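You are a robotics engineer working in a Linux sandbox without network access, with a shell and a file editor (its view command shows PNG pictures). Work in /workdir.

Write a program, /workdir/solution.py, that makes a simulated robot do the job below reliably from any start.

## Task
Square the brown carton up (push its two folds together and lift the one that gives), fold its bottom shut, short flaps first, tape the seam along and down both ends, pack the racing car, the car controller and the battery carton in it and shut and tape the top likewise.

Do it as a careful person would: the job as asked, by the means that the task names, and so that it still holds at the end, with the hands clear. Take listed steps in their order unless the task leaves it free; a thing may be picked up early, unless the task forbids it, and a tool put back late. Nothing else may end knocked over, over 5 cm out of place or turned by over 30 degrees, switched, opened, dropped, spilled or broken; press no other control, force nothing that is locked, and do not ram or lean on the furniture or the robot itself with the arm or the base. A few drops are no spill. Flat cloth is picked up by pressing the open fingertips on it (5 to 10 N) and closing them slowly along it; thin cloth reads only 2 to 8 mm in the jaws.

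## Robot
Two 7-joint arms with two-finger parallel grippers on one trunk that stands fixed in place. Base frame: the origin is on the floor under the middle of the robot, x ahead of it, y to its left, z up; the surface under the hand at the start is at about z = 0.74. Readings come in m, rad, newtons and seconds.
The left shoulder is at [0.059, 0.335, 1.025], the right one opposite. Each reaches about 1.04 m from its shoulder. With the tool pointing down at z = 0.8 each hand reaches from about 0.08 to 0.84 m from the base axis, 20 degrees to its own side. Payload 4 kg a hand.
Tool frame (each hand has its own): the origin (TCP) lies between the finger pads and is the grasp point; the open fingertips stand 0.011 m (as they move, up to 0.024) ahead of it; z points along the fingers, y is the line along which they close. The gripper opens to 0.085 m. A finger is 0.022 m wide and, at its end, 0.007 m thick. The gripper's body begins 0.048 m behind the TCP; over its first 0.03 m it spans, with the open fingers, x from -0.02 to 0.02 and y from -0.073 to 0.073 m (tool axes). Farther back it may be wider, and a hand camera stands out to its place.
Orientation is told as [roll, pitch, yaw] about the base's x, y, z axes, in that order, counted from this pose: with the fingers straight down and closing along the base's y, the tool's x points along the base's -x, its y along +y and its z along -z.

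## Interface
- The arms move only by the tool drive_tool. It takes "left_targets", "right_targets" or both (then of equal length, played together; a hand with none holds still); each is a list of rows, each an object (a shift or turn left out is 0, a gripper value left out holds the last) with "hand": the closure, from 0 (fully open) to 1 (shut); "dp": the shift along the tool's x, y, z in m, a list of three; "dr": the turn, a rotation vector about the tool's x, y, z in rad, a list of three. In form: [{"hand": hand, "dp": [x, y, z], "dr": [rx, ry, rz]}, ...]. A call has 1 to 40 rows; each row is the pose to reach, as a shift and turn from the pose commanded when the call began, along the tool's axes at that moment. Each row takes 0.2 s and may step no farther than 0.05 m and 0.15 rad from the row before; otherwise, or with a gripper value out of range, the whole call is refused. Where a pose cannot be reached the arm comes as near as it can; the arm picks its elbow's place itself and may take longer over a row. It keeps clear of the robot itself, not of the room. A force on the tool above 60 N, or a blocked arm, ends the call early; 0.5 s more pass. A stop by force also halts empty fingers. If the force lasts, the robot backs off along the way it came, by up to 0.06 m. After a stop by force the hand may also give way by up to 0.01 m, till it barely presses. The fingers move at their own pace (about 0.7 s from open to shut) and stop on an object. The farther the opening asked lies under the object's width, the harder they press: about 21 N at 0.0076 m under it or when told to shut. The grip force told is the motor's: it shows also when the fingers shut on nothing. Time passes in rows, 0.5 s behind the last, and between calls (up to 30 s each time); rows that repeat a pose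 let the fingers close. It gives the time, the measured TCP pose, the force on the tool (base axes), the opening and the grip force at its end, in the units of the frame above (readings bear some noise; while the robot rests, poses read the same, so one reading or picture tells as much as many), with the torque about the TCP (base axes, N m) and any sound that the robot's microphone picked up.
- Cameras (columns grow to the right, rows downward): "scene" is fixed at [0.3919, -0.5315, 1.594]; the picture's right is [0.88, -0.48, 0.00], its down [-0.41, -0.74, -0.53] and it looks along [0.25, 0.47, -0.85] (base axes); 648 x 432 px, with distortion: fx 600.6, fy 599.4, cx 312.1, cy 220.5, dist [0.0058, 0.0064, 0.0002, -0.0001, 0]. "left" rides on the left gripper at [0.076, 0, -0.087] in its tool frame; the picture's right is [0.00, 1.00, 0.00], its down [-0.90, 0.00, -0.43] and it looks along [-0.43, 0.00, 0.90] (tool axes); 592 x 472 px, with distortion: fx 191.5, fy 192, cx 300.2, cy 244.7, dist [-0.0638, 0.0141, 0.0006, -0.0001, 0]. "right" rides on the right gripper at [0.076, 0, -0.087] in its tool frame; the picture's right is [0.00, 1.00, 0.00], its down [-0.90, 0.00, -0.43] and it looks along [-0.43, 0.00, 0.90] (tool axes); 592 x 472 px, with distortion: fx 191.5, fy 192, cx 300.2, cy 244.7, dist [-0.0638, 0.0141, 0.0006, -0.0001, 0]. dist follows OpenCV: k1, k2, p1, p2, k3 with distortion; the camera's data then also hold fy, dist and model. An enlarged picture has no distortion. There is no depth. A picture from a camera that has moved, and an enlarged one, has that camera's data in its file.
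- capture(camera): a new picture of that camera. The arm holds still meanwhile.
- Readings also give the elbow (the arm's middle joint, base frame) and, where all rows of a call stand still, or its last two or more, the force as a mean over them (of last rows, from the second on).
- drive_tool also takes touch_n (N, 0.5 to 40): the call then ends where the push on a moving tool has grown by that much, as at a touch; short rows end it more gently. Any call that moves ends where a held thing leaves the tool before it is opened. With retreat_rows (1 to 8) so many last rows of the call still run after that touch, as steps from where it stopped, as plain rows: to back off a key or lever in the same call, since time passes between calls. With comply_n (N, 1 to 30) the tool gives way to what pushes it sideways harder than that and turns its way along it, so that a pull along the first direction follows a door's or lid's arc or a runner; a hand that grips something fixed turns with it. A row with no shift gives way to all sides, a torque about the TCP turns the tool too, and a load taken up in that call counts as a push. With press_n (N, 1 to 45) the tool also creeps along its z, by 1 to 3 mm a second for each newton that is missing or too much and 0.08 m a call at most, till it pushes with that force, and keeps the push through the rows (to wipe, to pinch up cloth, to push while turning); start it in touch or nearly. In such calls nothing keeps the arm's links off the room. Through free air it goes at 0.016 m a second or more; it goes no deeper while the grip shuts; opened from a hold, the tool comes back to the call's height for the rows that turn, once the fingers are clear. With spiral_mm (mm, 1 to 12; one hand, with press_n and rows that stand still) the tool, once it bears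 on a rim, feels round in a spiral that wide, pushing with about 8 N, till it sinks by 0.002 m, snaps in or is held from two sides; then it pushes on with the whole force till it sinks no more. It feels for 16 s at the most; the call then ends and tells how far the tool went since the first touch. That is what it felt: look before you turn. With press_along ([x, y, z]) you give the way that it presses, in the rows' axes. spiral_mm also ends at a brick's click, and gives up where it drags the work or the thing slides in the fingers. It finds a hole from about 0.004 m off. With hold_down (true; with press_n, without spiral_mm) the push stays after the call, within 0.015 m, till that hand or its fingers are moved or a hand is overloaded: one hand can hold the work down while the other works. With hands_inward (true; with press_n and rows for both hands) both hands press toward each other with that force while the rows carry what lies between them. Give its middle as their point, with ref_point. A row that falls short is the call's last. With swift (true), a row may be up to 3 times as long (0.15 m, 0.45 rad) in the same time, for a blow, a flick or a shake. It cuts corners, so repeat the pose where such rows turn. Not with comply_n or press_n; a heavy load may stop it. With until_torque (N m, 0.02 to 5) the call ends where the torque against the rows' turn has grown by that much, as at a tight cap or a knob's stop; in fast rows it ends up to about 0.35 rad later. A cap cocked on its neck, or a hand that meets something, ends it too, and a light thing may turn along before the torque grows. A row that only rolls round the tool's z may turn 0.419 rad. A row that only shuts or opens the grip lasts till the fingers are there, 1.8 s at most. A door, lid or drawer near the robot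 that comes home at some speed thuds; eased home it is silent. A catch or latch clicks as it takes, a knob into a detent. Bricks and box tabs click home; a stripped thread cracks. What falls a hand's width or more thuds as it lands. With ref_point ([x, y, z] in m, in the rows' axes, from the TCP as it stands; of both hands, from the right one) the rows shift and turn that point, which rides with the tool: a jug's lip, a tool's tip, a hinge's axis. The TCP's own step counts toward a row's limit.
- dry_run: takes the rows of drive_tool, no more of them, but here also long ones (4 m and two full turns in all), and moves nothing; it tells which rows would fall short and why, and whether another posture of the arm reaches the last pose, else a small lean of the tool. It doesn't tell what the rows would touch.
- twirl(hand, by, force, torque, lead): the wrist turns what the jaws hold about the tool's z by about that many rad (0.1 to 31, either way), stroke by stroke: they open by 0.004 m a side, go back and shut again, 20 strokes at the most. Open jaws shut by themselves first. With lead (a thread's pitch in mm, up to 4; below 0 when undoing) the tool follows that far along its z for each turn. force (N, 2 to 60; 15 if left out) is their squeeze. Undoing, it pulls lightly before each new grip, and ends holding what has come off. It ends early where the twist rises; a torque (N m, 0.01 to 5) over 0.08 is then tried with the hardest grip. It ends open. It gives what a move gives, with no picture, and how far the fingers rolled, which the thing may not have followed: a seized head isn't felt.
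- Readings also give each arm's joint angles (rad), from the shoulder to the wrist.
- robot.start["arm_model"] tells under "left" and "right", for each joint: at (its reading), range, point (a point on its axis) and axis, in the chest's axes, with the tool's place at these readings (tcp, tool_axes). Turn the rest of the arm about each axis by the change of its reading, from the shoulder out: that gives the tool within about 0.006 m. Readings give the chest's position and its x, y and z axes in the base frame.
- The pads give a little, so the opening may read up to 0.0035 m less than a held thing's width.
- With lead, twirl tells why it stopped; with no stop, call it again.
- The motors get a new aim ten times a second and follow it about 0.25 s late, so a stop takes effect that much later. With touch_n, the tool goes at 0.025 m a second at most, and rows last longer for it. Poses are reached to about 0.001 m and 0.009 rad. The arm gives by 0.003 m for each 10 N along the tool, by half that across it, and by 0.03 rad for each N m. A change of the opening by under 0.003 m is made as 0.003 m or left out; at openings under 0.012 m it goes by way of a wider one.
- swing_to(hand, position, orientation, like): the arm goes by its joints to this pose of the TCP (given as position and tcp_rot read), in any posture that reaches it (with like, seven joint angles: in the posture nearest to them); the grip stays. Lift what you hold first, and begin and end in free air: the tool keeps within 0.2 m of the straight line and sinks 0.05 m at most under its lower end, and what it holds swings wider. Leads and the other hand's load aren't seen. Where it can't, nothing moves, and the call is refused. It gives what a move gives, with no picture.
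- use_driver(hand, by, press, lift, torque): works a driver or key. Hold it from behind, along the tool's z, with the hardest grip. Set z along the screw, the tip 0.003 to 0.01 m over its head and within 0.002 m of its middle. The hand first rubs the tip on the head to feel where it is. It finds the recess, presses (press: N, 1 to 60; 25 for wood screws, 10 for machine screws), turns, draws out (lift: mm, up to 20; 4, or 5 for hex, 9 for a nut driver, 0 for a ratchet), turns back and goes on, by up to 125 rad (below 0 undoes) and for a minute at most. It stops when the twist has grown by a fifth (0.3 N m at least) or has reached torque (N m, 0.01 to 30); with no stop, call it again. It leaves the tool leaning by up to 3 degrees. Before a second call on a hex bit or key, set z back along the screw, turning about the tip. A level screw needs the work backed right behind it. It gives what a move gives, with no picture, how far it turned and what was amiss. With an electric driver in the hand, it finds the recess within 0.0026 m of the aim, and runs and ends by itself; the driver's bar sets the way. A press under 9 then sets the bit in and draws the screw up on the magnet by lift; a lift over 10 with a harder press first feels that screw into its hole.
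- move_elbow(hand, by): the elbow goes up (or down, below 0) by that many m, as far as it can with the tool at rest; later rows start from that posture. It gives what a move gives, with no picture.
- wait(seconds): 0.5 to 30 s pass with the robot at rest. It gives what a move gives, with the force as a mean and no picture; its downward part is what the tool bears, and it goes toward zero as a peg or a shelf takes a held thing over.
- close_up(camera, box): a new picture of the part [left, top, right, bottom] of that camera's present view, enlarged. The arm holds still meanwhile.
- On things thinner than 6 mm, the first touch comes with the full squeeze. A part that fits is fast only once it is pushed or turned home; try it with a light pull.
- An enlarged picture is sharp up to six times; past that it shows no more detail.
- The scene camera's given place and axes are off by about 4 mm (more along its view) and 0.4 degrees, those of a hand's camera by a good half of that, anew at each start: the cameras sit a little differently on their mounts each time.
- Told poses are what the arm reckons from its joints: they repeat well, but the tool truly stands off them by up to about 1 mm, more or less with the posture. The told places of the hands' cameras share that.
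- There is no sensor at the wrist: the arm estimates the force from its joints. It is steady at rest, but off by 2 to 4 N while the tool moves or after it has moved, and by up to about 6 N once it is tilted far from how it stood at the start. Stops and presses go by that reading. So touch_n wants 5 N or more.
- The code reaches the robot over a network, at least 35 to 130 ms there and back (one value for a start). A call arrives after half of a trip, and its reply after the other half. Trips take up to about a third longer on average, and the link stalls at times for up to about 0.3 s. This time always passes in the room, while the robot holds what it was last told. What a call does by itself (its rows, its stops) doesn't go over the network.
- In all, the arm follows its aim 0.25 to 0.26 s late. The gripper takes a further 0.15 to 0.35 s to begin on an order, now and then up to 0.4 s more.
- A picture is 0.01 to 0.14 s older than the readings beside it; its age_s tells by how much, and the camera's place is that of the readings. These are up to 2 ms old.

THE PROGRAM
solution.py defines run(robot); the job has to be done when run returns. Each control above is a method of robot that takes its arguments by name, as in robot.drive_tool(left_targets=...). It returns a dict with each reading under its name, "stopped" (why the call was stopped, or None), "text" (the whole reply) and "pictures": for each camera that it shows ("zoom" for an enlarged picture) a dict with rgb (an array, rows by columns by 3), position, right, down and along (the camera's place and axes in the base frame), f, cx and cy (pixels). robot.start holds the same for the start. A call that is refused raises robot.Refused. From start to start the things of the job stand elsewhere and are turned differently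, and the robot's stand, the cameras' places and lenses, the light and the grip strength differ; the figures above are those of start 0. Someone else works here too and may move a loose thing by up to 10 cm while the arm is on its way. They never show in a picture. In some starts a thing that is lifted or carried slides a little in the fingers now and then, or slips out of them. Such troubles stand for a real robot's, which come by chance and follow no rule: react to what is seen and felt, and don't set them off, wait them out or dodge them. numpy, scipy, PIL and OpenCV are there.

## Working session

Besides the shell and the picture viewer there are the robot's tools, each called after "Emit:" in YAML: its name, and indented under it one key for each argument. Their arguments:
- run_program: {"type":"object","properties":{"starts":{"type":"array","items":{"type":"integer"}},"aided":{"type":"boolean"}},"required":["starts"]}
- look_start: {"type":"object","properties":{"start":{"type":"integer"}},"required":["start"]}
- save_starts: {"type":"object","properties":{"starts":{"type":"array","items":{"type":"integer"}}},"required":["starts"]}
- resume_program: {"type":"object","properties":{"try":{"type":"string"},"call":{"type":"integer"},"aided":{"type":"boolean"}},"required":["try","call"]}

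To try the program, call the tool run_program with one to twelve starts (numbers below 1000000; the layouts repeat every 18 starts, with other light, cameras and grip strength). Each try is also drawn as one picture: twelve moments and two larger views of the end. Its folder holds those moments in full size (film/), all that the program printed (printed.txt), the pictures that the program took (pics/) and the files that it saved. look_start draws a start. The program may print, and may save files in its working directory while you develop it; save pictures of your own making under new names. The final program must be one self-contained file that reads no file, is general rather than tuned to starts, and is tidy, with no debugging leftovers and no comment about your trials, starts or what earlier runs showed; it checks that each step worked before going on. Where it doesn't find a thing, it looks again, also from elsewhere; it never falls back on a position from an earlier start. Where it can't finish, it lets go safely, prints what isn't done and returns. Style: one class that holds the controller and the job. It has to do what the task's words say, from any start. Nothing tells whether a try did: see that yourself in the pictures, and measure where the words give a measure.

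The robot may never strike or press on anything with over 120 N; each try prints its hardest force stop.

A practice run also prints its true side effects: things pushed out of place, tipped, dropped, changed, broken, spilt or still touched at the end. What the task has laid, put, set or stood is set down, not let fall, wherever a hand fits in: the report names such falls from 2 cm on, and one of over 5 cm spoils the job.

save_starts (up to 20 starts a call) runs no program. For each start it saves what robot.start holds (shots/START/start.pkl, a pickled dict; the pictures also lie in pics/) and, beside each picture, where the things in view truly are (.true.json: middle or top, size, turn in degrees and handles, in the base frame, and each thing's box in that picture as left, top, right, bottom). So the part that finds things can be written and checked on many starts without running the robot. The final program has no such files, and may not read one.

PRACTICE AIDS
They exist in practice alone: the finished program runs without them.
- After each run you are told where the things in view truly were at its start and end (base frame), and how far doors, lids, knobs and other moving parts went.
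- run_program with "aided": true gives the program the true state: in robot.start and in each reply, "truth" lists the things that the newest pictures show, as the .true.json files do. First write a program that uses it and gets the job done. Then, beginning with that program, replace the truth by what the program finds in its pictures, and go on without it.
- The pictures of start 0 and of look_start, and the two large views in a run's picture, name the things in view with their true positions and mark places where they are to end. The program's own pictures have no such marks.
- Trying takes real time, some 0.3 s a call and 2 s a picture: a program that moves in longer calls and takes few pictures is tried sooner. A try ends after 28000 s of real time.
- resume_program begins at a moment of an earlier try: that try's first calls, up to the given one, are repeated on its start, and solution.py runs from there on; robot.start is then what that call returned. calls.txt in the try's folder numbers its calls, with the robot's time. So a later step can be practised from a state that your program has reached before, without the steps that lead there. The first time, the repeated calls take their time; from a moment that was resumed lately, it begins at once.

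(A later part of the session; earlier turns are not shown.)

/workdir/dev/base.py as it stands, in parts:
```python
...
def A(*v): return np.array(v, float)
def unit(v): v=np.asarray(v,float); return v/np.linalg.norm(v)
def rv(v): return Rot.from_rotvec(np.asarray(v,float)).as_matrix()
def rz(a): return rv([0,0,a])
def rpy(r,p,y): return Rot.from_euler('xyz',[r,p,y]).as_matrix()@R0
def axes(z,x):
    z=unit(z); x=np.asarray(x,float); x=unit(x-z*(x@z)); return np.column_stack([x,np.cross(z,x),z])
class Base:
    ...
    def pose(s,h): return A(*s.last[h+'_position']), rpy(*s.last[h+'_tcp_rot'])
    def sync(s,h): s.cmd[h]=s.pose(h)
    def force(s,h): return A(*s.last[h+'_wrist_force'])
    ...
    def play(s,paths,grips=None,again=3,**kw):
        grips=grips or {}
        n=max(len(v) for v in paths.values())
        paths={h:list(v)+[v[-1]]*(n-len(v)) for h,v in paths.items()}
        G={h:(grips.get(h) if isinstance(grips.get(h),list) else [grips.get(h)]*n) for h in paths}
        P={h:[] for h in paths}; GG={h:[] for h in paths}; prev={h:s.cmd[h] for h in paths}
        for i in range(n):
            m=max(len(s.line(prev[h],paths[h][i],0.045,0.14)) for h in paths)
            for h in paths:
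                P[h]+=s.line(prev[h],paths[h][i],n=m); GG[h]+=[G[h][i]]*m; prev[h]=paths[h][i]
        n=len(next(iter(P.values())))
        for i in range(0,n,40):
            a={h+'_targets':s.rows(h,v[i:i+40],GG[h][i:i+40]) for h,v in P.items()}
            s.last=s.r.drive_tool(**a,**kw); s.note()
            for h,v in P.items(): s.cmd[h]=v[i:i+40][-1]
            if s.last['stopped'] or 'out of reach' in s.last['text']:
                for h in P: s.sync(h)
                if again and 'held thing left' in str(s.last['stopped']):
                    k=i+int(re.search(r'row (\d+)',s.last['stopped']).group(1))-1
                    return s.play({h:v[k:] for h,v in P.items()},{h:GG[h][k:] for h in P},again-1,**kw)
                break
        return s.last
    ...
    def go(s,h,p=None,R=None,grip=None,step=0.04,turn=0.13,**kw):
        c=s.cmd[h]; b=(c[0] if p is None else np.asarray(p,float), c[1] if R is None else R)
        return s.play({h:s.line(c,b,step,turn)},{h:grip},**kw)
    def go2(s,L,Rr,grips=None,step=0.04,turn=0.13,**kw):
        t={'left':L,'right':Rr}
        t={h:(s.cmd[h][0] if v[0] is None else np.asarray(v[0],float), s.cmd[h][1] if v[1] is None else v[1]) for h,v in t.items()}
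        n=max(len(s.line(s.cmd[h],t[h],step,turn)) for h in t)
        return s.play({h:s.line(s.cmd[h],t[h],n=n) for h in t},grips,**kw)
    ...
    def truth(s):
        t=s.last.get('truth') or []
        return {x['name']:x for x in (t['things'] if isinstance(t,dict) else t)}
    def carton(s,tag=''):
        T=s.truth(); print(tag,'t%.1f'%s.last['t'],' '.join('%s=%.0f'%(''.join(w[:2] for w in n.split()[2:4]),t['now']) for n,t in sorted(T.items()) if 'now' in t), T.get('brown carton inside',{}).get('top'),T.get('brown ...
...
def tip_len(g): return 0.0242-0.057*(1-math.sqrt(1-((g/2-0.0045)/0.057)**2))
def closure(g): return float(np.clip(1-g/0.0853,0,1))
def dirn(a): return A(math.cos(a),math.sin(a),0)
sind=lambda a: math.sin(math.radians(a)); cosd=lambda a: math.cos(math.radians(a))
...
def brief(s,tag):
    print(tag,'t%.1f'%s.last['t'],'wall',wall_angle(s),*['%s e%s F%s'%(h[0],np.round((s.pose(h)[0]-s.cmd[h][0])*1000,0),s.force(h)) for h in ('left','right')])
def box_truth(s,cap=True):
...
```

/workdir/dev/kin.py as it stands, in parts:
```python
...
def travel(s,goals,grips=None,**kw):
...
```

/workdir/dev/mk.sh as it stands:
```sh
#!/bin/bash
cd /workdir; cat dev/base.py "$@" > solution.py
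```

Emit:
resume_program:
  try: "018_start13"
  call: 41
  aided: true

```text
start 13: the program ran to its end; ended at 99 s after 19 calls; force stops 0; side effects: truck aerial is still touched; picture: runs/022_start13/film.png
truly, at the start (base frame, m): brown carton middle [0.652, -0.14, 0.742], turned -82.0 degrees; racing car middle [0.596, 0.073, 0.758], turned 126.0 degrees; brown carton inside top [0.608, -0.146, 0.828], turned -82.0 degrees; car controller middle [0.718, 0.102, 0.756], turned 115.0 degrees; battery carton middle [0.861, 0.111, 0.766], turned 143.0 degrees; brown carton back bottom flap middle [0.584, -0.321, 0.752], turned to 0.0 degrees (shut 90.0, open 0.0); brown carton front bottom flap middle [0.559, -0.153, 0.742], turned to 0.0 degrees (shut 90.0, open 0.0); brown carton left bottom flap middle [0.558, -0.118, 0.749], turned to 0.0 degrees (shut 90.0, open 0.0); brown carton right bottom flap middle [0.593, -0.356, 0.745], turned to -0.0 degrees (shut 90.0, open 0.0); brown carton back wall middle [0.677, -0.308, 0.752], turned to 178.0 degrees (shut 90.0, open 0.0); brown carton left wall middle [0.647, -0.105, 0.749], turned to 2.0 degrees (shut 90.0, open 0.0); brown carton right wall middle [0.682, -0.343, 0.745], turned to 2.0 degrees (shut 90.0, open 0.0); spoiler middle [0.665, 0.255, 0.771], turned -90.0 degrees; lamp bar middle [0.62, 0.328, 0.76], turned -90.0 degrees; brown carton back top flap middle [0.77, -0.294, 0.752], turned to 0.0 degrees (shut 90.0, open 0.0); brown carton left top flap middle [0.736, -0.092, 0.749], turned to 0.0 degrees (shut 90.0, open 0.0)
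truly, at the end (base frame, m): brown carton middle [0.447, -0.041, 0.876], turned -83.0 degrees; racing car middle [0.597, 0.111, 0.758], turned 139.0 degrees; brown carton inside top [0.533, -0.03, 0.921], turned -83.0 degrees; car controller middle [0.718, 0.102, 0.756], turned 115.0 degrees; battery carton middle [0.861, 0.111, 0.766], turned 143.0 degrees; brown carton right wall middle [0.541, -0.197, 0.876], turned to 58.0 degrees (shut 90.0, open 0.0); brown carton left wall middle [0.511, 0.045, 0.876], turned to 58.0 degrees (shut 90.0, open 0.0); brown carton right top flap middle [0.54, -0.197, 0.787], turned to -0.0 degrees (shut 90.0, open 0.0); brown carton left top flap middle [0.511, 0.044, 0.787], turned to 1.2 degrees (shut 90.0, open 0.0); brown carton right bottom flap middle [0.54, -0.197, 0.966], turned to -0.0 degrees (shut 90.0, open 0.0); brown carton left bottom flap middle [0.511, 0.045, 0.966], turned to 0.0 degrees (shut 90.0, open 0.0); brown carton back wall middle [0.605, -0.111, 0.876], turned to 122.0 degrees (shut 90.0, open 0.0); brown carton back top flap middle [0.604, -0.111, 0.783], turned to 0.9 degrees (shut 90.0, open 0.0); brown carton front top flap middle [0.447, -0.041, 0.783], turned to 0.7 degrees (shut 90.0, open 0.0); brown carton back bottom flap middle [0.605, -0.111, 0.97], turned to 0.0 degrees (shut 90.0, open 0.0); brown carton front bottom flap middle [0.447, -0.041, 0.97], turned to 0.1 degrees (shut 90.0, open 0.0)
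truly, parts that move: brown carton back bottom flap turns from 90 (shut) to 0 (open) degrees: 0 at the start, 0 to 0 on the way, 0 at the end; brown carton front bottom flap turns from 90 (shut) to 0 (open) degrees: 0 at the start, 0 to 0.1 on the way, 0.1 at the end; brown carton left bottom flap turns from 90 (shut) to 0 (open) degrees: 0 at the start, 0 to 0 on the way, 0 at the end; brown carton right bottom flap turns from 90 (shut) to 0 (open) degrees: -0 at the start, -0 to -0 on the way, -0 at the end; brown carton back wall turns from 90 (shut) to 0 (open) degrees: 178 at the start, 97.9 to 178 on the way, 122 at the end; brown carton left wall turns from 90 (shut) to 0 (open) degrees: 2 at the start, 2 to 82.1 on the way, 58 at the end; brown carton right wall turns from 90 (shut) to 0 (open) degrees: 2 at the start, 2 to 82.1 on the way, 58 at the end; brown carton back top flap turns from 90 (shut) to 0 (open) degrees: 0 at the start, 0 to 0.9 on the way, 0.9 at the end
] [-0.9915  0.1302  0.    ] l e[ 0. -0. -0.] F[-0.1 -1.   0.9] w0.0600 r e[-0.  0. -1.] F[ 0.8  0.6 -0.5] w0.0600
gap0 t80.0 [ 0.5164 -0.0734  0.8277] [-0.9915  0.1302  0.    ] l e[ 4.  9. -0.] F[ 1.  15.8  1.5] w0.0612 r e[  2. -10.  -0.] F[ -2.5 -12.7   0.9] w0.0612
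gap-0.004 t80.8 [ 0.5181 -0.0732  0.8272] [-0.9915  0.1302  0.    ] l e[ 5. 13. -0.] F[ 0.6 21.7  2.1] w0.0623 r e[  2. -13.  -1.] F[ -3.1 -18.    4.7] w0.0621
gap-0.008 t82.2 [ 0.5204 -0.0735  0.8277] [-0.9915  0.1302  0.    ] l e[ 7. 16. -0.] F[ 2.  26.1  1.8] w0.0632 r e[  3. -17.  -1.] F[ -3.5 -23.4   0.6] w0.0635
gap-0.011 t83.0 [ 0.5211 -0.0735  0.8277] [-0.9915  0.1302  0.    ] l e[ 8. 19. -1.] F[ 1.7 29.8  2.8] w0.0641 r e[  3. -19.  -1.] F[ -5.6 -26.7   1.9] w0.0641
lift0.005 t83.8 [ 0.5214 -0.0728  0.8311] [-0.9915  0.1302  0.    ] l e[ 9. 20. -2.] F[ 3.5 28.9 -0.9] w0.0641 r e[  3. -19.  -2.] F[ -3.8 -25.8  -0.4] w0.0641
lift0.015 t84.8 [ 0.5214 -0.073   0.8403] [-0.9915  0.1302  0.    ] l e[ 9. 19. -3.] F[ 3.5 29.8 -2.5] w0.0641 r e[  3. -19.  -3.] F[ -2.5 -27.1  -1.1] w0.0641
lift0.04 t85.9 [ 0.5214 -0.0728  0.8653] [-0.9915  0.1302  0.    ] l e[ 9. 20. -3.] F[ 3.4 28.7 -2. ] w0.0641 r e[  3. -19.  -3.] F[ -4.3 -27.6  -1.2] w0.0641
lift0.09 t87.5 [ 0.5219 -0.0723  0.9156] [-0.9914  0.1302  0.01  ] l e[ 9. 20. -2.] F[ 4.7 26.2 -1.9] w0.0644 r e[  4. -18.  -3.] F[ -3.7 -27.3  -0.9] w0.0641
turn30 t89.4 [ 0.5232 -0.0689  0.9156] [-0.8602  0.1     0.5001] l e[ 8. 19. -2.] F[ 2.7 28.3 -0.5] w0.0632 r e[  3. -18.  -3.] F[ -3.8 -26.2  -2. ] w0.0644
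turn60 t91.2 [ 0.5233 -0.0694  0.9138] [-0.4899  0.06    0.8697] l e[ 7. 19. -3.] F[ 3.4 28.5 -2.5] w0.0629 r e[  2. -18.  -2.] F[ -3.6 -28.   -1.2] w0.0644
turn90 t93.7 [ 0.5216 -0.0691  0.9139] [ 0.     -0.04    0.9992] l e[ 6. 17. -0.] F[ 4.2 27.4 -1.1] w0.0644 r e[  2. -16.  -3.] F[ -2.9 -25.8  -2.6] w0.0641
NOTE t96.0 ['stopped in row 6 (right hand): the held thing left the tool; the commanded pose is now the measured one']
down t97.3 [ 0.5259 -0.0748  0.876 ] [0. 0. 1.] l e[-0. -0.  1.] F[ 1.   0.3 -2.2] w0.0603 r e[-0.  0.  0.] F[1.4 2.3 0. ] w0.0603
(array([ 0.5261, -0.0757,  0.876 ]), array([-0.1282,  0.9917,  0.    ]), array([0.9917, 0.1282, 0.    ]), array([0., 0., 1.]), np.float64(58.0))
 t99.3 babo=0 bato=1 bawa=122 frbo=0 frto=1 lebo=0 leto=1 lewa=58 ribo=-0 rito=-0 riwa=58 [0.533, -0.03, 0.921] -83.0 [0.447, -0.041, 0.876]
[-0.197, 1.508, -0.524, 0.806, -0.728, 1.817, 0.641] [-0.532, 1.339, -0.321, 1.246, -0.782, 1.754, 0.949]
```

```bash
cd /workdir; cat > dev/e7.py <<'E'
def run(robot):
    s=Base(robot)
    C,d,e,ax,th=box_truth(s); d=unit(d*A(1,1,0)); n=np.cross(d,Z)
    g=0.06; t=15; W=A(0.49,-0.17,0.876)
    def hand(sg,gap,sh=0*Z,ang=0):
        R=axes(-sg*cosd(t)*d+sind(t)*n,-n)
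        p=C+0.028*Z+sg*(0.1235+gap)*d-tip_len(g)*R[:,2]-0.011*R[:,0]
        Q=rv(d*math.radians(ang))
        return C+Q@(p-C)+sh,Q@R
    def log(tag):
        b=box_truth(s,False); print(tag,'t%.1f'%s.last['t'],b[0],b[3],b[4],*['%s e%s F%s'%(h[0],np.round((s.pose(h)[0]-s.cmd[h][0])*1000,0),s.force(h)) for h in ('left','right')])
    s.go('right',s.cmd['right'][0]+0.06*Z)
    travel(s,{'left':hand(1,0.05,0.17*Z),'right':hand(-1,0.05,0.17*Z)},{'left':closure(g),'right':closure(g)})
    s.go2(hand(1,0.025),hand(-1,0.025)); log('near'); print(s.last['left_joint angles'],s.last['right_joint angles'])
    for gap in (-0.012,):
        s.go2(hand(1,gap),hand(-1,gap),step=0.005); log('gap%g'%gap)
    up=W-C+0.042*Z
    s.go2(hand(1,gap,0.09*Z),hand(-1,gap,0.09*Z),step=0.02); log('lift')
    sh=lambda k:0.09*Z+(up-0.09*Z)*k/18
    s.play({'left':[hand(1,gap,sh(k),k*5) for k in range(1,19)],'right':[hand(-1,gap,sh(k),k*5) for k in range(1,19)]}); log('turn')
    s.go2(hand(1,gap,W-C+0.002*Z,90),hand(-1,gap,W-C+0.002*Z,90),step=0.008); log('down')
    s.go2(hand(1,0.03,W-C,90),hand(-1,0.03,W-C,90),step=0.006); print(box_truth(s)); s.carton()
    print(s.last['left_joint angles'],s.last['right_joint angles'])
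E
dev/mk.sh dev/kin.py dev/e7.py
```

```text
(no output)
```

Emit:
resume_program:
  try: "018_start13"
  call: 41
  aided: true

```text
start 13: the program ran to its end; ended at 92 s after 11 calls; force stops 0; side effects: none; picture: runs/023_start13/film.png
truly, at the start (base frame, m): brown carton middle [0.652, -0.14, 0.742], turned -82.0 degrees; racing car middle [0.596, 0.073, 0.758], turned 126.0 degrees; brown carton inside top [0.608, -0.146, 0.828], turned -82.0 degrees; car controller middle [0.718, 0.102, 0.756], turned 115.0 degrees; battery carton middle [0.861, 0.111, 0.766], turned 143.0 degrees; brown carton back bottom flap middle [0.584, -0.321, 0.752], turned to 0.0 degrees (shut 90.0, open 0.0); brown carton front bottom flap middle [0.559, -0.153, 0.742], turned to 0.0 degrees (shut 90.0, open 0.0); brown carton left bottom flap middle [0.558, -0.118, 0.749], turned to 0.0 degrees (shut 90.0, open 0.0); brown carton right bottom flap middle [0.593, -0.356, 0.745], turned to -0.0 degrees (shut 90.0, open 0.0); brown carton back wall middle [0.677, -0.308, 0.752], turned to 178.0 degrees (shut 90.0, open 0.0); brown carton left wall middle [0.647, -0.105, 0.749], turned to 2.0 degrees (shut 90.0, open 0.0); brown carton right wall middle [0.682, -0.343, 0.745], turned to 2.0 degrees (shut 90.0, open 0.0); spoiler middle [0.665, 0.255, 0.771], turned -90.0 degrees; lamp bar middle [0.62, 0.328, 0.76], turned -90.0 degrees; brown carton back top flap middle [0.77, -0.294, 0.752], turned to 0.0 degrees (shut 90.0, open 0.0); brown carton left top flap middle [0.736, -0.092, 0.749], turned to 0.0 degrees (shut 90.0, open 0.0)
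truly, at the end (base frame, m): brown carton middle [0.44, -0.139, 0.876], turned -94.0 degrees; racing car middle [0.597, 0.111, 0.758], turned 139.0 degrees; brown carton inside top [0.526, -0.146, 0.921], turned -94.0 degrees; car controller middle [0.718, 0.102, 0.756], turned 115.0 degrees; battery carton middle [0.861, 0.111, 0.766], turned 143.0 degrees; brown carton right wall middle [0.516, -0.272, 0.876], turned to 86.7 degrees (shut 90.0, open 0.0); brown carton left bottom flap middle [0.535, -0.029, 0.966], turned to 0.0 degrees (shut 90.0, open 0.0); brown carton left wall middle [0.535, -0.029, 0.876], turned to 86.7 degrees (shut 90.0, open 0.0); brown carton right bottom flap middle [0.516, -0.272, 0.966], turned to -0.0 degrees (shut 90.0, open 0.0); brown carton right top flap middle [0.516, -0.272, 0.787], turned to -0.0 degrees (shut 90.0, open 0.0); brown carton left top flap middle [0.535, -0.03, 0.787], turned to 1.2 degrees (shut 90.0, open 0.0); brown carton front bottom flap middle [0.44, -0.139, 0.97], turned to 0.1 degrees (shut 90.0, open 0.0); brown carton back wall middle [0.612, -0.162, 0.876], turned to 93.3 degrees (shut 90.0, open 0.0); brown carton back bottom flap middle [0.612, -0.162, 0.97], turned to -0.0 degrees (shut 90.0, open 0.0); brown carton front top flap middle [0.44, -0.139, 0.783], turned to 1.0 degrees (shut 90.0, open 0.0); brown carton back top flap middle [0.611, -0.162, 0.783], turned to 0.5 degrees (shut 90.0, open 0.0)
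truly, parts that move: brown carton back bottom flap turns from 90 (shut) to 0 (open) degrees: 0 at the start, 0 to 0 on the way, -0 at the end; brown carton front bottom flap turns from 90 (shut) to 0 (open) degrees: 0 at the start, 0 to 0.1 on the way, 0.1 at the end; brown carton left bottom flap turns from 90 (shut) to 0 (open) degrees: 0 at the start, 0 to 0 on the way, 0 at the end; brown carton right bottom flap turns from 90 (shut) to 0 (open) degrees: -0 at the start, -0 to -0 on the way, -0 at the end; brown carton back wall turns from 90 (shut) to 0 (open) degrees: 178 at the start, 88.8 to 178 on the way, 93.3 at the end; brown carton left wall turns from 90 (shut) to 0 (open) degrees: 2 at the start, 2 to 91.2 on the way, 86.7 at the end; brown carton right wall turns from 90 (shut) to 0 (open) degrees: 2 at the start, 2 to 91.2 on the way, 86.7 at the end; brown carton back top flap turns from 90 (shut) to 0 (open) degrees: 0 at the start, 0 to 0.5 on the way, 0.5 at the end
near t78.4 [ 0.5131 -0.0759  0.8276] [-0.9915  0.1302  0.    ] 81.9 l e[-0.  0.  0.] F[-0.3 -1.4 -1.5] r e[ 0. -0. -1.] F[0.  3.8 0.2]
[-0.199, 1.234, -0.063, 1.754, -1.515, 1.524, -1.728] [-0.562, 1.222, 0.0, 1.979, -1.4, 1.562, -1.511]
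gap-0.012 t81.2 [ 0.5146 -0.0749  0.8283] [-0.9901  0.14    0.    ] 90.0 l e[ 4. 13. -0.] F[ 4.  19.3 -0.1] r e[ -0. -11.  -0.] F[ -2.8 -16.2   4.2]
lift t82.8 [ 0.5159 -0.0746  0.915 ] [-0.9915  0.1302  0.    ] 89.9 l e[ 4. 13. -3.] F[ 2.7 17.2 -4.1] r e[  1. -11.  -2.] F[ -1.5 -15.5  -2.6]
NOTE t86.9 ['left hand out of reach, approached as far as the arm can: row 13 (row 13: joint 7 at its end (1 is at the shoulder); short by 0.00']
turn t86.9 [ 0.5001 -0.1404  0.9177] [-0.4507  0.0501  0.8913] 89.9 l e[0. 0. 0.] F[ 3.  13.4 -2.6] r e[0. 0. 0.] F[ -1.8 -10.4  -0.7]
NOTE t87.7 ['left hand out of reach, approached as far as the arm can: row 1 (row 1: joint 7 at its end (1 is at the shoulder); short by 0.007 ']
down t87.7 [ 0.4991 -0.1418  0.9145] [-0.4105  0.04    0.911 ] 90.6 l e[0. 0. 0.] F[ 3.4 12.6 -2.5] r e[0. 0. 0.] F[ -0.9 -10.6  -1.4]
NOTE t90.0 ['left hand out of reach, approached as far as the arm can: row 1 (row 1: joint 7 at its end (1 is at the shoulder); short by 0.004 ', 'stopped in row 2 (left hand): the held thing left the tool; the commanded pose is now the measured one']
NOTE t91.7 ['left hand out of reach, approached as far as the arm can: row 1 (row 1: joint 7 at its end (1 is at the shoulder); short by 0.008 ']
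(array([ 0.5253, -0.1504,  0.876 ]), array([0.0824, 0.9966, 0.    ]), array([ 0.9966, -0.0824,  0.    ]), array([0., 0., 1.]), np.float64(86.7))
 t91.7 babo=-0 bato=0 bawa=93 frto=1 lebo=0 leto=1 lewa=87 ribo=-0 rito=-0 riwa=87 [0.526, -0.146, 0.921] -94.0 None
[0.096, 0.935, 0.045, 1.756, -1.571, 1.367, -3.056] [-0.34, 0.96, 0.4, 1.831, -1.274, 1.752, -3.056]
```

```bash
cd /workdir; tail -1 runs/023_start13/calls.txt
cat > dev/e8.py <<'E'
def run(robot):
    s=Base(robot)
    C,d,e,ax,th=box_truth(s); d=unit(d*A(1,1,0)); n=np.cross(d,Z)
    W=A(0.49,-0.17,0.876); a0=math.atan2(d[1],d[0]); a1=math.radians(15)
    s.go2((s.cmd['left'][0]+0.05*d+0.15*Z,None),(s.cmd['right'][0]-0.05*d+0.15*Z,None))
    def pinch(C,a,phi=0,up=0):
        d=dirn(a); l=np.cross(Z,d); f=cosd(phi)*Z-sind(phi)*l
        return C+0.0868*l+0.0505*Z+(0.073+up)*f,axes(-f,d)
    sk=0.085*cosd(th)*d
    travel(s,{'left':pinch(C+sk,a0,0,0.06),'right':(A(0.5,-0.42,1.08),rpy(0,0,math.radians(-165)))},{'left':closure(0.05),'right':1})
    s.go('left',*pinch(C+sk,a0)); s.play({'left':[s.cmd['left']]},{'left':1}); brief(s,'pinched'); print(s.last['left_grip_width'],s.last['left_joint angles'])
    s.play({'left':[pinch(C+sk+(W-C)*k/20,a0+(a1-a0)*k/20) for k in range(1,21)]}); print(box_truth(s,False)); s.carton()
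    s.play({'left':[pinch(W+0.085*cosd(th)*dirn(a1),a1,-5*k) for k in range(1,7)]}); print(box_truth(s)); s.carton()
    C,d,e,ax,th=box_truth(s,False); l=np.cross(Z,d); R=axes(-Z,d)
    def tipat(sg,phi,r=0.06,gap=0):
        i=-sg*d; H=C+sg*0.12*d+0.047*Z
        P=H+r*(sind(phi)*i+cosd(phi)*Z)+(0.0035+gap)*(-cosd(phi)*i+sind(phi)*Z)
        return P-np.interp(phi,[80,100],[0.011,-0.011])*i+0.0242*Z,R
    for sg in (1,-1):
        p,_=tipat(sg,0,gap=0.015)
        travel(s,{'right':(p+0.06*Z,R)}); s.go('right',p)
        for f0,f1 in ((0,45),(45,90),(90,125)):
            s.play({'right':[tipat(sg,f) for f in np.linspace(f0,f1,8)[1:]]}); s.carton('phi%d'%f1); print(s.force('right'))
        s.play({'right':[tipat(sg,f) for f in np.linspace(125,55,11)[1:]]}); s.go('right',s.cmd['right'][0]*A(1,1,0)+1.06*Z); box_truth(s); s.carton('rest')
    print(box_truth(s,False)); robot.capture(camera='right')
E
dev/mk.sh dev/kin.py dev/e8.py
```

```text
52 91.7 s capture
```

Emit:
resume_program:
  try: "023_start13"
  call: 52
  aided: true

```text
start 13: the program ran to its end; ended at 132 s after 25 calls; force stops 0; side effects: parcel left bottom is still touched; picture: runs/024_start13/film.png
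truly, at the start (base frame, m): brown carton middle [0.652, -0.14, 0.742], turned -82.0 degrees; racing car middle [0.596, 0.073, 0.758], turned 126.0 degrees; brown carton inside top [0.608, -0.146, 0.828], turned -82.0 degrees; car controller middle [0.718, 0.102, 0.756], turned 115.0 degrees; battery carton middle [0.861, 0.111, 0.766], turned 143.0 degrees; brown carton back bottom flap middle [0.584, -0.321, 0.752], turned to 0.0 degrees (shut 90.0, open 0.0); brown carton front bottom flap middle [0.559, -0.153, 0.742], turned to 0.0 degrees (shut 90.0, open 0.0); brown carton left bottom flap middle [0.558, -0.118, 0.749], turned to 0.0 degrees (shut 90.0, open 0.0); brown carton right bottom flap middle [0.593, -0.356, 0.745], turned to -0.0 degrees (shut 90.0, open 0.0); brown carton back wall middle [0.677, -0.308, 0.752], turned to 178.0 degrees (shut 90.0, open 0.0); brown carton left wall middle [0.647, -0.105, 0.749], turned to 2.0 degrees (shut 90.0, open 0.0); brown carton right wall middle [0.682, -0.343, 0.745], turned to 2.0 degrees (shut 90.0, open 0.0); spoiler middle [0.665, 0.255, 0.771], turned -90.0 degrees; lamp bar middle [0.62, 0.328, 0.76], turned -90.0 degrees; brown carton back top flap middle [0.77, -0.294, 0.752], turned to 0.0 degrees (shut 90.0, open 0.0); brown carton left top flap middle [0.736, -0.092, 0.749], turned to 0.0 degrees (shut 90.0, open 0.0)
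truly, at the end (base frame, m): brown carton middle [0.383, -0.147, 0.876], turned -95.0 degrees; racing car middle [0.597, 0.111, 0.758], turned 139.0 degrees; brown carton inside top [0.469, -0.155, 0.921], turned -95.0 degrees; car controller middle [0.718, 0.102, 0.756], turned 115.0 degrees; battery carton middle [0.861, 0.111, 0.766], turned 143.0 degrees; brown carton left bottom flap middle [0.481, -0.03, 0.966], turned to -8.5 degrees (shut 90.0, open 0.0); brown carton right bottom flap middle [0.463, -0.244, 0.948], turned to 55.7 degrees (shut 90.0, open 0.0); brown carton left wall middle [0.48, -0.037, 0.876], turned to 87.7 degrees (shut 90.0, open 0.0); brown carton front bottom flap middle [0.382, -0.147, 0.97], turned to -0.6 degrees (shut 90.0, open 0.0); brown carton back bottom flap middle [0.556, -0.169, 0.97], turned to -1.5 degrees (shut 90.0, open 0.0); brown carton right wall middle [0.458, -0.279, 0.877], turned to 87.7 degrees (shut 90.0, open 0.0); brown carton back wall middle [0.555, -0.169, 0.876], turned to 92.3 degrees (shut 90.0, open 0.0); brown carton left top flap middle [0.48, -0.037, 0.786], turned to -0.3 degrees (shut 90.0, open 0.0); brown carton front top flap middle [0.385, -0.147, 0.783], turned to 3.1 degrees (shut 90.0, open 0.0); brown carton back top flap middle [0.554, -0.169, 0.783], turned to 2.2 degrees (shut 90.0, open 0.0); brown carton right top flap middle [0.458, -0.28, 0.787], turned to -1.3 degrees (shut 90.0, open 0.0)
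truly, parts that move: brown carton back bottom flap turns from 90 (shut) to 0 (open) degrees: 0 at the start, -8.3 to 0 on the way, -1.5 at the end; brown carton front bottom flap turns from 90 (shut) to 0 (open) degrees: 0 at the start, -0.6 to 0.1 on the way, -0.6 at the end; brown carton left bottom flap turns from 90 (shut) to 0 (open) degrees: 0 at the start, -8.6 to 10.2 on the way, -8.5 at the end; brown carton right bottom flap turns from 90 (shut) to 0 (open) degrees: -0 at the start, -0 to 110.1 on the way, 55.7 at the end; brown carton back wall turns from 90 (shut) to 0 (open) degrees: 178 at the start, 89.1 to 178 on the way, 92.3 at the end; brown carton left wall turns from 90 (shut) to 0 (open) degrees: 2 at the start, 2 to 90.9 on the way, 87.7 at the end; brown carton right wall turns from 90 (shut) to 0 (open) degrees: 2 at the start, 2 to 90.9 on the way, 87.7 at the end; brown carton back top flap turns from 90 (shut) to 0 (open) degrees: 0 at the start, -2.3 to 2.5 on the way, 2.2 at the end
, 0.885]
NOTE t114.0 ['right hand out of reach, approached as far as the arm can: row 11 (row 11: the arm would meet the other arm; short by 0.027 m and ']
NOTE t114.8 ['right hand out of reach, approached as far as the arm can: row 1 (row 1: the arm would meet the other arm; short by 0.027 m and 0.']
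NOTE t115.5 ['right hand out of reach, approached as far as the arm can: row 1 (row 1: the arm would meet the other arm; short by 0.034 m and 0.']
phi45 t115.5 babo=-0 bato=-2 bawa=107 frbo=0 frto=8 lebo=-2 leto=-0 lewa=73 ribo=1 rito=-1 riwa=73 [0.472, -0.128, 0.932] -95.0 [0.383, -0.126, 0.892]
[  5.9 -30.4   7.3]
NOTE t116.3 ['right hand out of reach, approached as far as the arm can: row 1 (row 1: the arm would meet the other arm; short by 0.042 m and 0.']
phi90 t116.3 babo=-0 bato=-2 bawa=107 frbo=0 frto=8 lebo=-2 leto=-0 lewa=73 ribo=1 rito=-1 riwa=73 [0.472, -0.128, 0.932] -95.0 [0.383, -0.126, 0.892]
[  5.8 -30.4   7.3]
NOTE t117.1 ['right hand out of reach, approached as far as the arm can: row 1 (row 1: the arm would meet the other arm; short by 0.042 m and 0.']
phi125 t117.1 babo=-0 bato=-2 bawa=107 frbo=0 frto=8 lebo=-2 leto=-0 lewa=73 ribo=1 rito=-1 riwa=73 [0.472, -0.128, 0.932] -95.0 [0.383, -0.126, 0.892]
[  6.5 -30.1   8.8]
NOTE t117.8 ['right hand out of reach, approached as far as the arm can: row 1 (row 1: the arm would meet the other arm; short by 0.038 m and 0.']
NOTE t118.6 ['right hand out of reach, approached as far as the arm can: row 1 (row 1: the arm would meet the other arm; short by 0.01 m and 0.0']
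rest t118.6 babo=-0 bato=-2 bawa=107 frbo=0 frto=8 lebo=-2 leto=-0 lewa=73 ribo=1 rito=-1 riwa=73 [0.472, -0.128, 0.932] -95.0 [0.383, -0.126, 0.892]
phi45 t123.8 babo=-8 bato=1 bawa=103 frbo=-1 frto=6 lebo=10 leto=-0 lewa=77 ribo=39 rito=-1 riwa=77 [0.471, -0.129, 0.933] -96.0 [0.383, -0.126, 0.892]
[-0.4 -7.1 11.3]
phi90 t125.8 babo=-2 bato=2 bawa=92 frbo=-1 frto=3 lebo=-1 leto=-0 lewa=88 ribo=84 rito=-1 riwa=88 [0.47, -0.148, 0.925] -95.0 [0.384, -0.142, 0.881]
[-0.2 -2.3  2.7]
phi125 t127.8 babo=-2 bato=2 bawa=92 frbo=-1 frto=3 lebo=-9 leto=-0 lewa=88 ribo=110 rito=-1 riwa=88 [0.469, -0.155, 0.921] -95.0 [0.383, -0.147, 0.876]
[0.3 2.  3. ]
rest t131.5 babo=-2 bato=2 bawa=92 frbo=-1 frto=3 lebo=-8 leto=-0 lewa=88 ribo=56 rito=-1 riwa=88 [0.469, -0.155, 0.921] -95.0 [0.383, -0.147, 0.876]
(array([ 0.469 , -0.1579,  0.8763]), array([0.0827, 0.9966, 0.    ]), array([ 0.9966, -0.0827,  0.    ]), array([0., 0., 1.]), np.float64(87.7))
```

```bash
cd /workdir; head -20 runs/024_start13/printed.txt | cut -c1-260
```

```text
NOTE t91.9 ['left hand out of reach, approached as far as the arm can: row 1 (row 1: joint 7 at its end (1 is at the shoulder); short by 0.035 ']
pinched t104.7 wall 71.4 l e[ 0. -0.  1.] F[ 0.9  0.  -0.3] r e[ 1. -0. -1.] F[ 0.3 -0.1  0.2]
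0.0 [0.979, 0.771, 0.246, 0.864, -0.169, 1.52, -2.292]
(array([ 0.4667, -0.1906,  0.876 ]), array([0.0805, 0.9968, 0.    ]), array([ 0.9968, -0.0805,  0.    ]), array([0., 0., 1.]), np.float64(71.5))
 t109.3 babo=-0 bato=0 bawa=108 frto=-1 lebo=-1 leto=1 lewa=72 ribo=1 rito=-1 riwa=72 [0.473, -0.164, 0.921] -95.0 None
(array([ 0.4623, -0.1668,  0.886 ]), array([ 0.0876,  0.9928, -0.082 ]), array([ 0.9957, -0.0897, -0.0227]), array([0.0299, 0.0797, 0.9964]), np.float64(72.9))
 t111.1 babo=-0 bato=-1 bawa=107 frbo=0 frto=7 lebo=-2 leto=0 lewa=73 ribo=1 rito=-1 riwa=73 [0.47, -0.139, 0.928] -95.0 [0.382, -0.135, 0.885]
NOTE t114.0 ['right hand out of reach, approached as far as the arm can: row 11 (row 11: the arm would meet the other arm; short by 0.027 m and ']
NOTE t114.8 ['right hand out of reach, approached as far as the arm can: row 1 (row 1: the arm would meet the other arm; short by 0.027 m and 0.']
NOTE t115.5 ['right hand out of reach, approached as far as the arm can: row 1 (row 1: the arm would meet the other arm; short by 0.034 m and 0.']
phi45 t115.5 babo=-0 bato=-2 bawa=107 frbo=0 frto=8 lebo=-2 leto=-0 lewa=73 ribo=1 rito=-1 riwa=73 [0.472, -0.128, 0.932] -95.0 [0.383, -0.126, 0.892]
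[  5.9 -30.4   7.3]
NOTE t116.3 ['right hand out of reach, approached as far as the arm can: row 1 (row 1: the arm would meet the other arm; short by 0.042 m and 0.']
phi90 t116.3 babo=-0 bato=-2 bawa=107 frbo=0 frto=8 lebo=-2 leto=-0 lewa=73 ribo=1 rito=-1 riwa=73 [0.472, -0.128, 0.932] -95.0 [0.383, -0.126, 0.892]
[  5.8 -30.4   7.3]
NOTE t117.1 ['right hand out of reach, approached as far as the arm can: row 1 (row 1: the arm would meet the other arm; short by 0.042 m and 0.']
phi125 t117.1 babo=-0 bato=-2 bawa=107 frbo=0 frto=8 lebo=-2 leto=-0 lewa=73 ribo=1 rito=-1 riwa=73 [0.472, -0.128, 0.932] -95.0 [0.383, -0.126, 0.892]
[  6.5 -30.1   8.8]
NOTE t117.8 ['right hand out of reach, approached as far as the arm can: row 1 (row 1: the arm would meet the other arm; short by 0.038 m and 0.']
NOTE t118.6 ['right hand out of reach, approached as far as the arm can: row 1 (row 1: the arm would meet the other arm; short by 0.01 m and 0.0']
```

View /workdir/runs/024_start13/film.png

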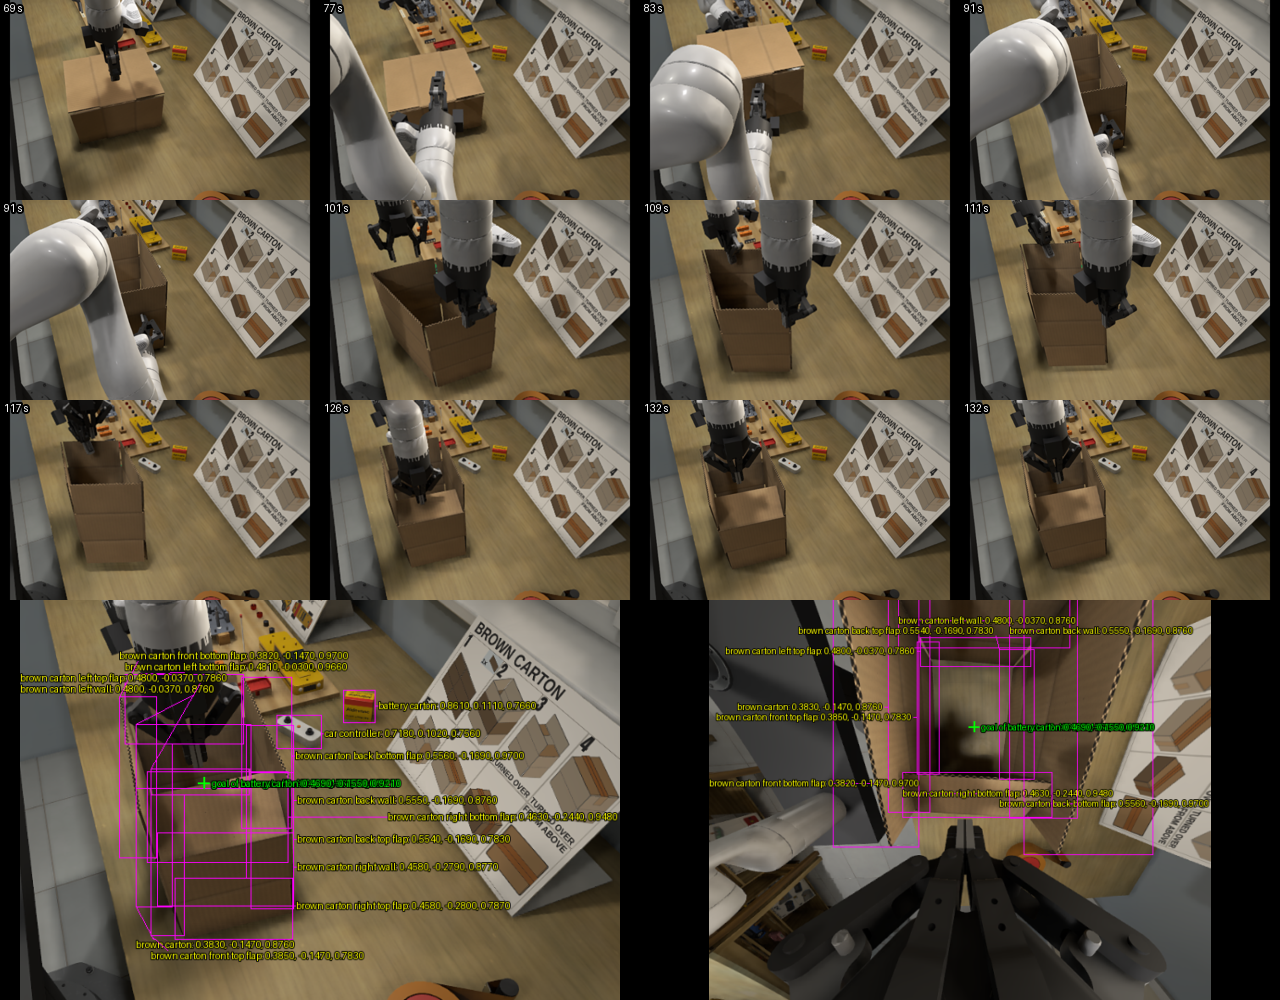

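```bash
cd /workdir; python3 - <<'E'
s=open('dev/e8.py').read()
s=s.replace("s.go2((s.cmd['left'][0]+0.05*d+0.15*Z,None),(s.cmd['right'][0]-0.05*d+0.15*Z,None))","s.go2((s.cmd['left'][0]+0.03*d,s.cmd['left'][1]@rz(0.8)),(s.cmd['right'][0]-0.03*d,s.cmd['right'][1]@rz(0.8)))\n    s.go2((s.cmd['left'][0]+0.05*d+0.2*Z,None),(s.cmd['right'][0]-0.05*d+0.2*Z,None)); C,d,e,ax,th=box_truth(s); a0=math.atan2(d[1],d[0])")
s=s.replace("print(s.last['left_grip_width'],s.last['left_joint angles'])","print(s.last['left_grip_width'],s.last['left_joint angles'])\n    if s.last['left_grip_width']<0.001: return")
s=s.replace("(90,125)","(90,120),(120,135)").replace("np.linspace(125,55,11)","np.linspace(135,55,11)")
open('dev/e8.py','w').write(s)
E
dev/mk.sh dev/kin.py dev/e8.py
```

```text
(no output)
```

Emit:
resume_program:
  try: "023_start13"
  call: 52
  aided: true

```text
start 13: the program ran to its end; ended at 104 s after 7 calls; force stops 0; side effects: none; picture: runs/025_start13/film.png
truly, at the start (base frame, m): brown carton middle [0.652, -0.14, 0.742], turned -82.0 degrees; racing car middle [0.596, 0.073, 0.758], turned 126.0 degrees; brown carton inside top [0.608, -0.146, 0.828], turned -82.0 degrees; car controller middle [0.718, 0.102, 0.756], turned 115.0 degrees; battery carton middle [0.861, 0.111, 0.766], turned 143.0 degrees; brown carton back bottom flap middle [0.584, -0.321, 0.752], turned to 0.0 degrees (shut 90.0, open 0.0); brown carton front bottom flap middle [0.559, -0.153, 0.742], turned to 0.0 degrees (shut 90.0, open 0.0); brown carton left bottom flap middle [0.558, -0.118, 0.749], turned to 0.0 degrees (shut 90.0, open 0.0); brown carton right bottom flap middle [0.593, -0.356, 0.745], turned to -0.0 degrees (shut 90.0, open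 0.0); brown carton back wall middle [0.677, -0.308, 0.752], turned to 178.0 degrees (shut 90.0, open 0.0); brown carton left wall middle [0.647, -0.105, 0.749], turned to 2.0 degrees (shut 90.0, open 0.0); brown carton right wall middle [0.682, -0.343, 0.745], turned to 2.0 degrees (shut 90.0, open 0.0); spoiler middle [0.665, 0.255, 0.771], turned -90.0 degrees; lamp bar middle [0.62, 0.328, 0.76], turned -90.0 degrees; brown carton back top flap middle [0.77, -0.294, 0.752], turned to 0.0 degrees (shut 90.0, open 0.0); brown carton left top flap middle [0.736, -0.092, 0.749], turned to 0.0 degrees (shut 90.0, open 0.0)
truly, at the end (base frame, m): brown carton middle [0.404, -0.219, 0.876], turned -77.0 degrees; racing car middle [0.597, 0.111, 0.758], turned 139.0 degrees; brown carton inside top [0.488, -0.199, 0.921], turned -77.0 degrees; brown carton left bottom flap middle [0.464, -0.104, 0.966], turned to 1.5 degrees (shut 90.0, open 0.0); brown carton front bottom flap middle [0.404, -0.219, 0.97], turned to 0.1 degrees (shut 90.0, open 0.0); brown carton left wall middle [0.464, -0.103, 0.876], turned to 74.7 degrees (shut 90.0, open 0.0); brown carton right bottom flap middle [0.518, -0.34, 0.966], turned to 0.7 degrees (shut 90.0, open 0.0); brown carton back bottom flap middle [0.577, -0.225, 0.97], turned to -0.1 degrees (shut 90.0, open 0.0); brown carton back wall middle [0.577, -0.225, 0.876], turned to 105.3 degrees (shut 90.0, open 0.0); brown carton left top flap middle [0.464, -0.104, 0.787], turned to 1.2 degrees (shut 90.0, open 0.0); brown carton right wall middle [0.518, -0.341, 0.876], turned to 74.7 degrees (shut 90.0, open 0.0); brown carton front top flap middle [0.405, -0.219, 0.783], turned to 1.4 degrees (shut 90.0, open 0.0); brown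 carton back top flap middle [0.577, -0.225, 0.783], turned to 0.7 degrees (shut 90.0, open 0.0); brown carton right top flap middle [0.518, -0.341, 0.787], turned to -0.0 degrees (shut 90.0, open 0.0); red tape gun middle [0.591, -0.563, 0.769], turned 28.0 degrees
truly, parts that move: brown carton back bottom flap turns from 90 (shut) to 0 (open) degrees: 0 at the start, -0.1 to 0 on the way, -0.1 at the end; brown carton front bottom flap turns from 90 (shut) to 0 (open) degrees: 0 at the start, 0 to 0.1 on the way, 0.1 at the end; brown carton left bottom flap turns from 90 (shut) to 0 (open) degrees: 0 at the start, 0 to 1.5 on the way, 1.5 at the end; brown carton right bottom flap turns from 90 (shut) to 0 (open) degrees: -0 at the start, -0 to 0.7 on the way, 0.7 at the end; brown carton back wall turns from 90 (shut) to 0 (open) degrees: 178 at the start, 93.2 to 178 on the way, 105.3 at the end; brown carton left wall turns from 90 (shut) to 0 (open) degrees: 2 at the start, 2 to 86.8 on the way, 74.7 at the end; brown carton right wall turns from 90 (shut) to 0 (open) degrees: 2 at the start, 2 to 86.8 on the way, 74.7 at the end; brown carton back top flap turns from 90 (shut) to 0 (open) degrees: 0 at the start, 0 to 0.9 on the way, 0.7 at the end
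NOTE t92.3 ['right hand out of reach, approached as far as the arm can: row 2 (row 2: joint 6, 7 at its end (1 is at the shoulder); short by 0.']
NOTE t93.1 ['right hand out of reach, approached as far as the arm can: row 1 (row 1: joint 6, 7 at its end (1 is at the shoulder); short by 0.']
pinched t103.7 wall 74.7 l e[ 0.  0. -1.] F[ 1.  -0.7 -0.3] r e[-2.  0.  1.] F[-0.7  0.3 -1.2]
0.0 [0.962, 0.768, 0.201, 0.867, -0.14, 1.513, -2.299]
```

```bash
cd /workdir; python3 - <<'E'
s=open('dev/base.py').read()
s=s.replace("""                for h in P: s.sync(h)
""","""                for h in P: s.sync(h)
                if 'out of reach' in s.last['text'] and getattr(s,'strict',1):
                    print(s.last['left_joint angles'],s.last['right_joint angles']); raise SystemExit('short')
""")
open('dev/base.py','w').write(s)
E
cat > dev/steps.py <<'E'
def blog(s,tag):
    b=box_truth(s,False); print(tag,'t%.1f'%s.last['t'],b and (b[0],round(math.degrees(math.atan2(b[1][1],b[1][0])),1),b[3],float(b[4])),*['%s F%s'%(h[0],s.force(h)) for h in ('left','right')])
def flaps(s,side='bottom'):
    return ' '.join('%s=%.0f'%(n.split()[2][:2],t['now']) for n,t in sorted(s.truth().items()) if side+' flap' in n)
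def stand_up(s,W):
    C,d,e,ax,th=box_truth(s); d=unit(d*A(1,1,0)); n=np.cross(d,Z)
    g=0.06; t=18
    def hand(sg,gap,sh=0*Z,ang=0):
        R=axes(-sg*cosd(t)*d+sind(t)*n,n)
        p=C+0.028*Z+sg*(0.1235+gap)*d-tip_len(g)*R[:,2]+0.011*R[:,0]
        Q=rv(d*math.radians(ang))
        return C+Q@(p-C)+sh,Q@R
    s.go('right',s.cmd['right'][0]+0.06*Z)
    travel(s,{'left':hand(1,0.05,0.17*Z),'right':hand(-1,0.05,0.17*Z)},{'left':closure(g),'right':closure(g)})
    s.go2(hand(1,0.03),hand(-1,0.03)); gap=-0.012
    s.go2(hand(1,gap),hand(-1,gap),step=0.007)
    up=W-C+0.042*Z
    s.go2(hand(1,gap,0.09*Z),hand(-1,gap,0.09*Z),step=0.02)
    sh=lambda k:0.09*Z+(up-0.09*Z)*k/18
    s.play({'left':[hand(1,gap,sh(k),k*5) for k in range(1,19)],'right':[hand(-1,gap,sh(k),k*5) for k in range(1,19)]}); blog(s,'turn')
    s.go2(hand(1,gap,W-C+0.002*Z,90),hand(-1,gap,W-C+0.002*Z,90),step=0.008)
    s.go2(hand(1,0.03,W-C,90),hand(-1,0.03,W-C,90),step=0.007)
    print(s.last['left_joint angles'],s.last['right_joint angles'])
    s.go2(hand(1,0.09,W-C+0.2*Z,90),hand(-1,0.09,W-C+0.2*Z,90)); blog(s,'stood')
def pinch_pose(C,a,phi=0,up=0):
    d=dirn(a); l=np.cross(Z,d); f=cosd(phi)*Z-sind(phi)*l
    return C+0.0868*l+0.0505*Z+(0.073+up)*f,axes(-f,d)
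def yaw_box(s,W,a1):
    C,d,e,ax,th=box_truth(s); a0=math.atan2(d[1],d[0]); sk=0.085*cosd(th)*d
    travel(s,{'left':pinch_pose(C+sk,a0,0,0.06),'right':(A(0.5,-0.45,1.08),rpy(0,0,math.radians(-165)))},{'left':closure(0.05),'right':1})
    s.go('left',*pinch_pose(C+sk,a0)); s.play({'left':[s.cmd['left']]},{'left':1}); print('pinch',s.last['left_grip_width'],s.last['left_joint angles'])
    if s.last['left_grip_width']<0.0005 and abs(box_truth(s,False)[0]-C).max()>0.02: raise SystemExit('missed')
    s.play({'left':[pinch_pose(C+sk+(W-C)*k/20,a0+(a1-a0)*k/20) for k in range(1,21)]}); blog(s,'yawed')
    s.play({'left':[pinch_pose(W+0.085*cosd(th)*dirn(a1),a1,-5*k) for k in range(1,7)]}); box_truth(s); blog(s,'bent'); print(flaps(s),flaps(s,'top'))
def short_flaps(s):
    C,d,e,ax,th=box_truth(s,False); l=np.cross(Z,d); R=axes(-Z,d)
    def tipat(sg,phi,r=0.06,gap=0):
        i=-sg*d; H=C+sg*0.12*d+0.047*Z
        P=H+r*(sind(phi)*i+cosd(phi)*Z)+(0.0035+gap)*(-cosd(phi)*i+sind(phi)*Z)
        return P-np.interp(phi,[80,100],[0.011,-0.011])*i+0.0242*Z,R
    for sg in (1,-1):
        p,_=tipat(sg,0,gap=0.015)
        travel(s,{'right':(p+0.06*Z,R)}); s.go('right',p)
        for f0,f1 in ((0,45),(45,90),(90,120),(120,135)):
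            s.play({'right':[tipat(sg,f) for f in np.linspace(f0,f1,8)[1:]]}); print('phi',f1,flaps(s),s.force('right'))
        s.play({'right':[tipat(sg,f) for f in np.linspace(135,55,11)[1:]]}); s.go('right',s.cmd['right'][0]*A(1,1,0)+1.06*Z); box_truth(s); blog(s,'rest '+flaps(s))
E
cat > dev/e8.py <<'E'
def run(robot):
    s=Base(robot); W=A(0.49,-0.17,0.876)
    stand_up(s,W); yaw_box(s,W,math.radians(15)); short_flaps(s)
    robot.capture(camera='right')
E
dev/mk.sh dev/kin.py dev/steps.py dev/e8.py
```

```text
(no output)
```

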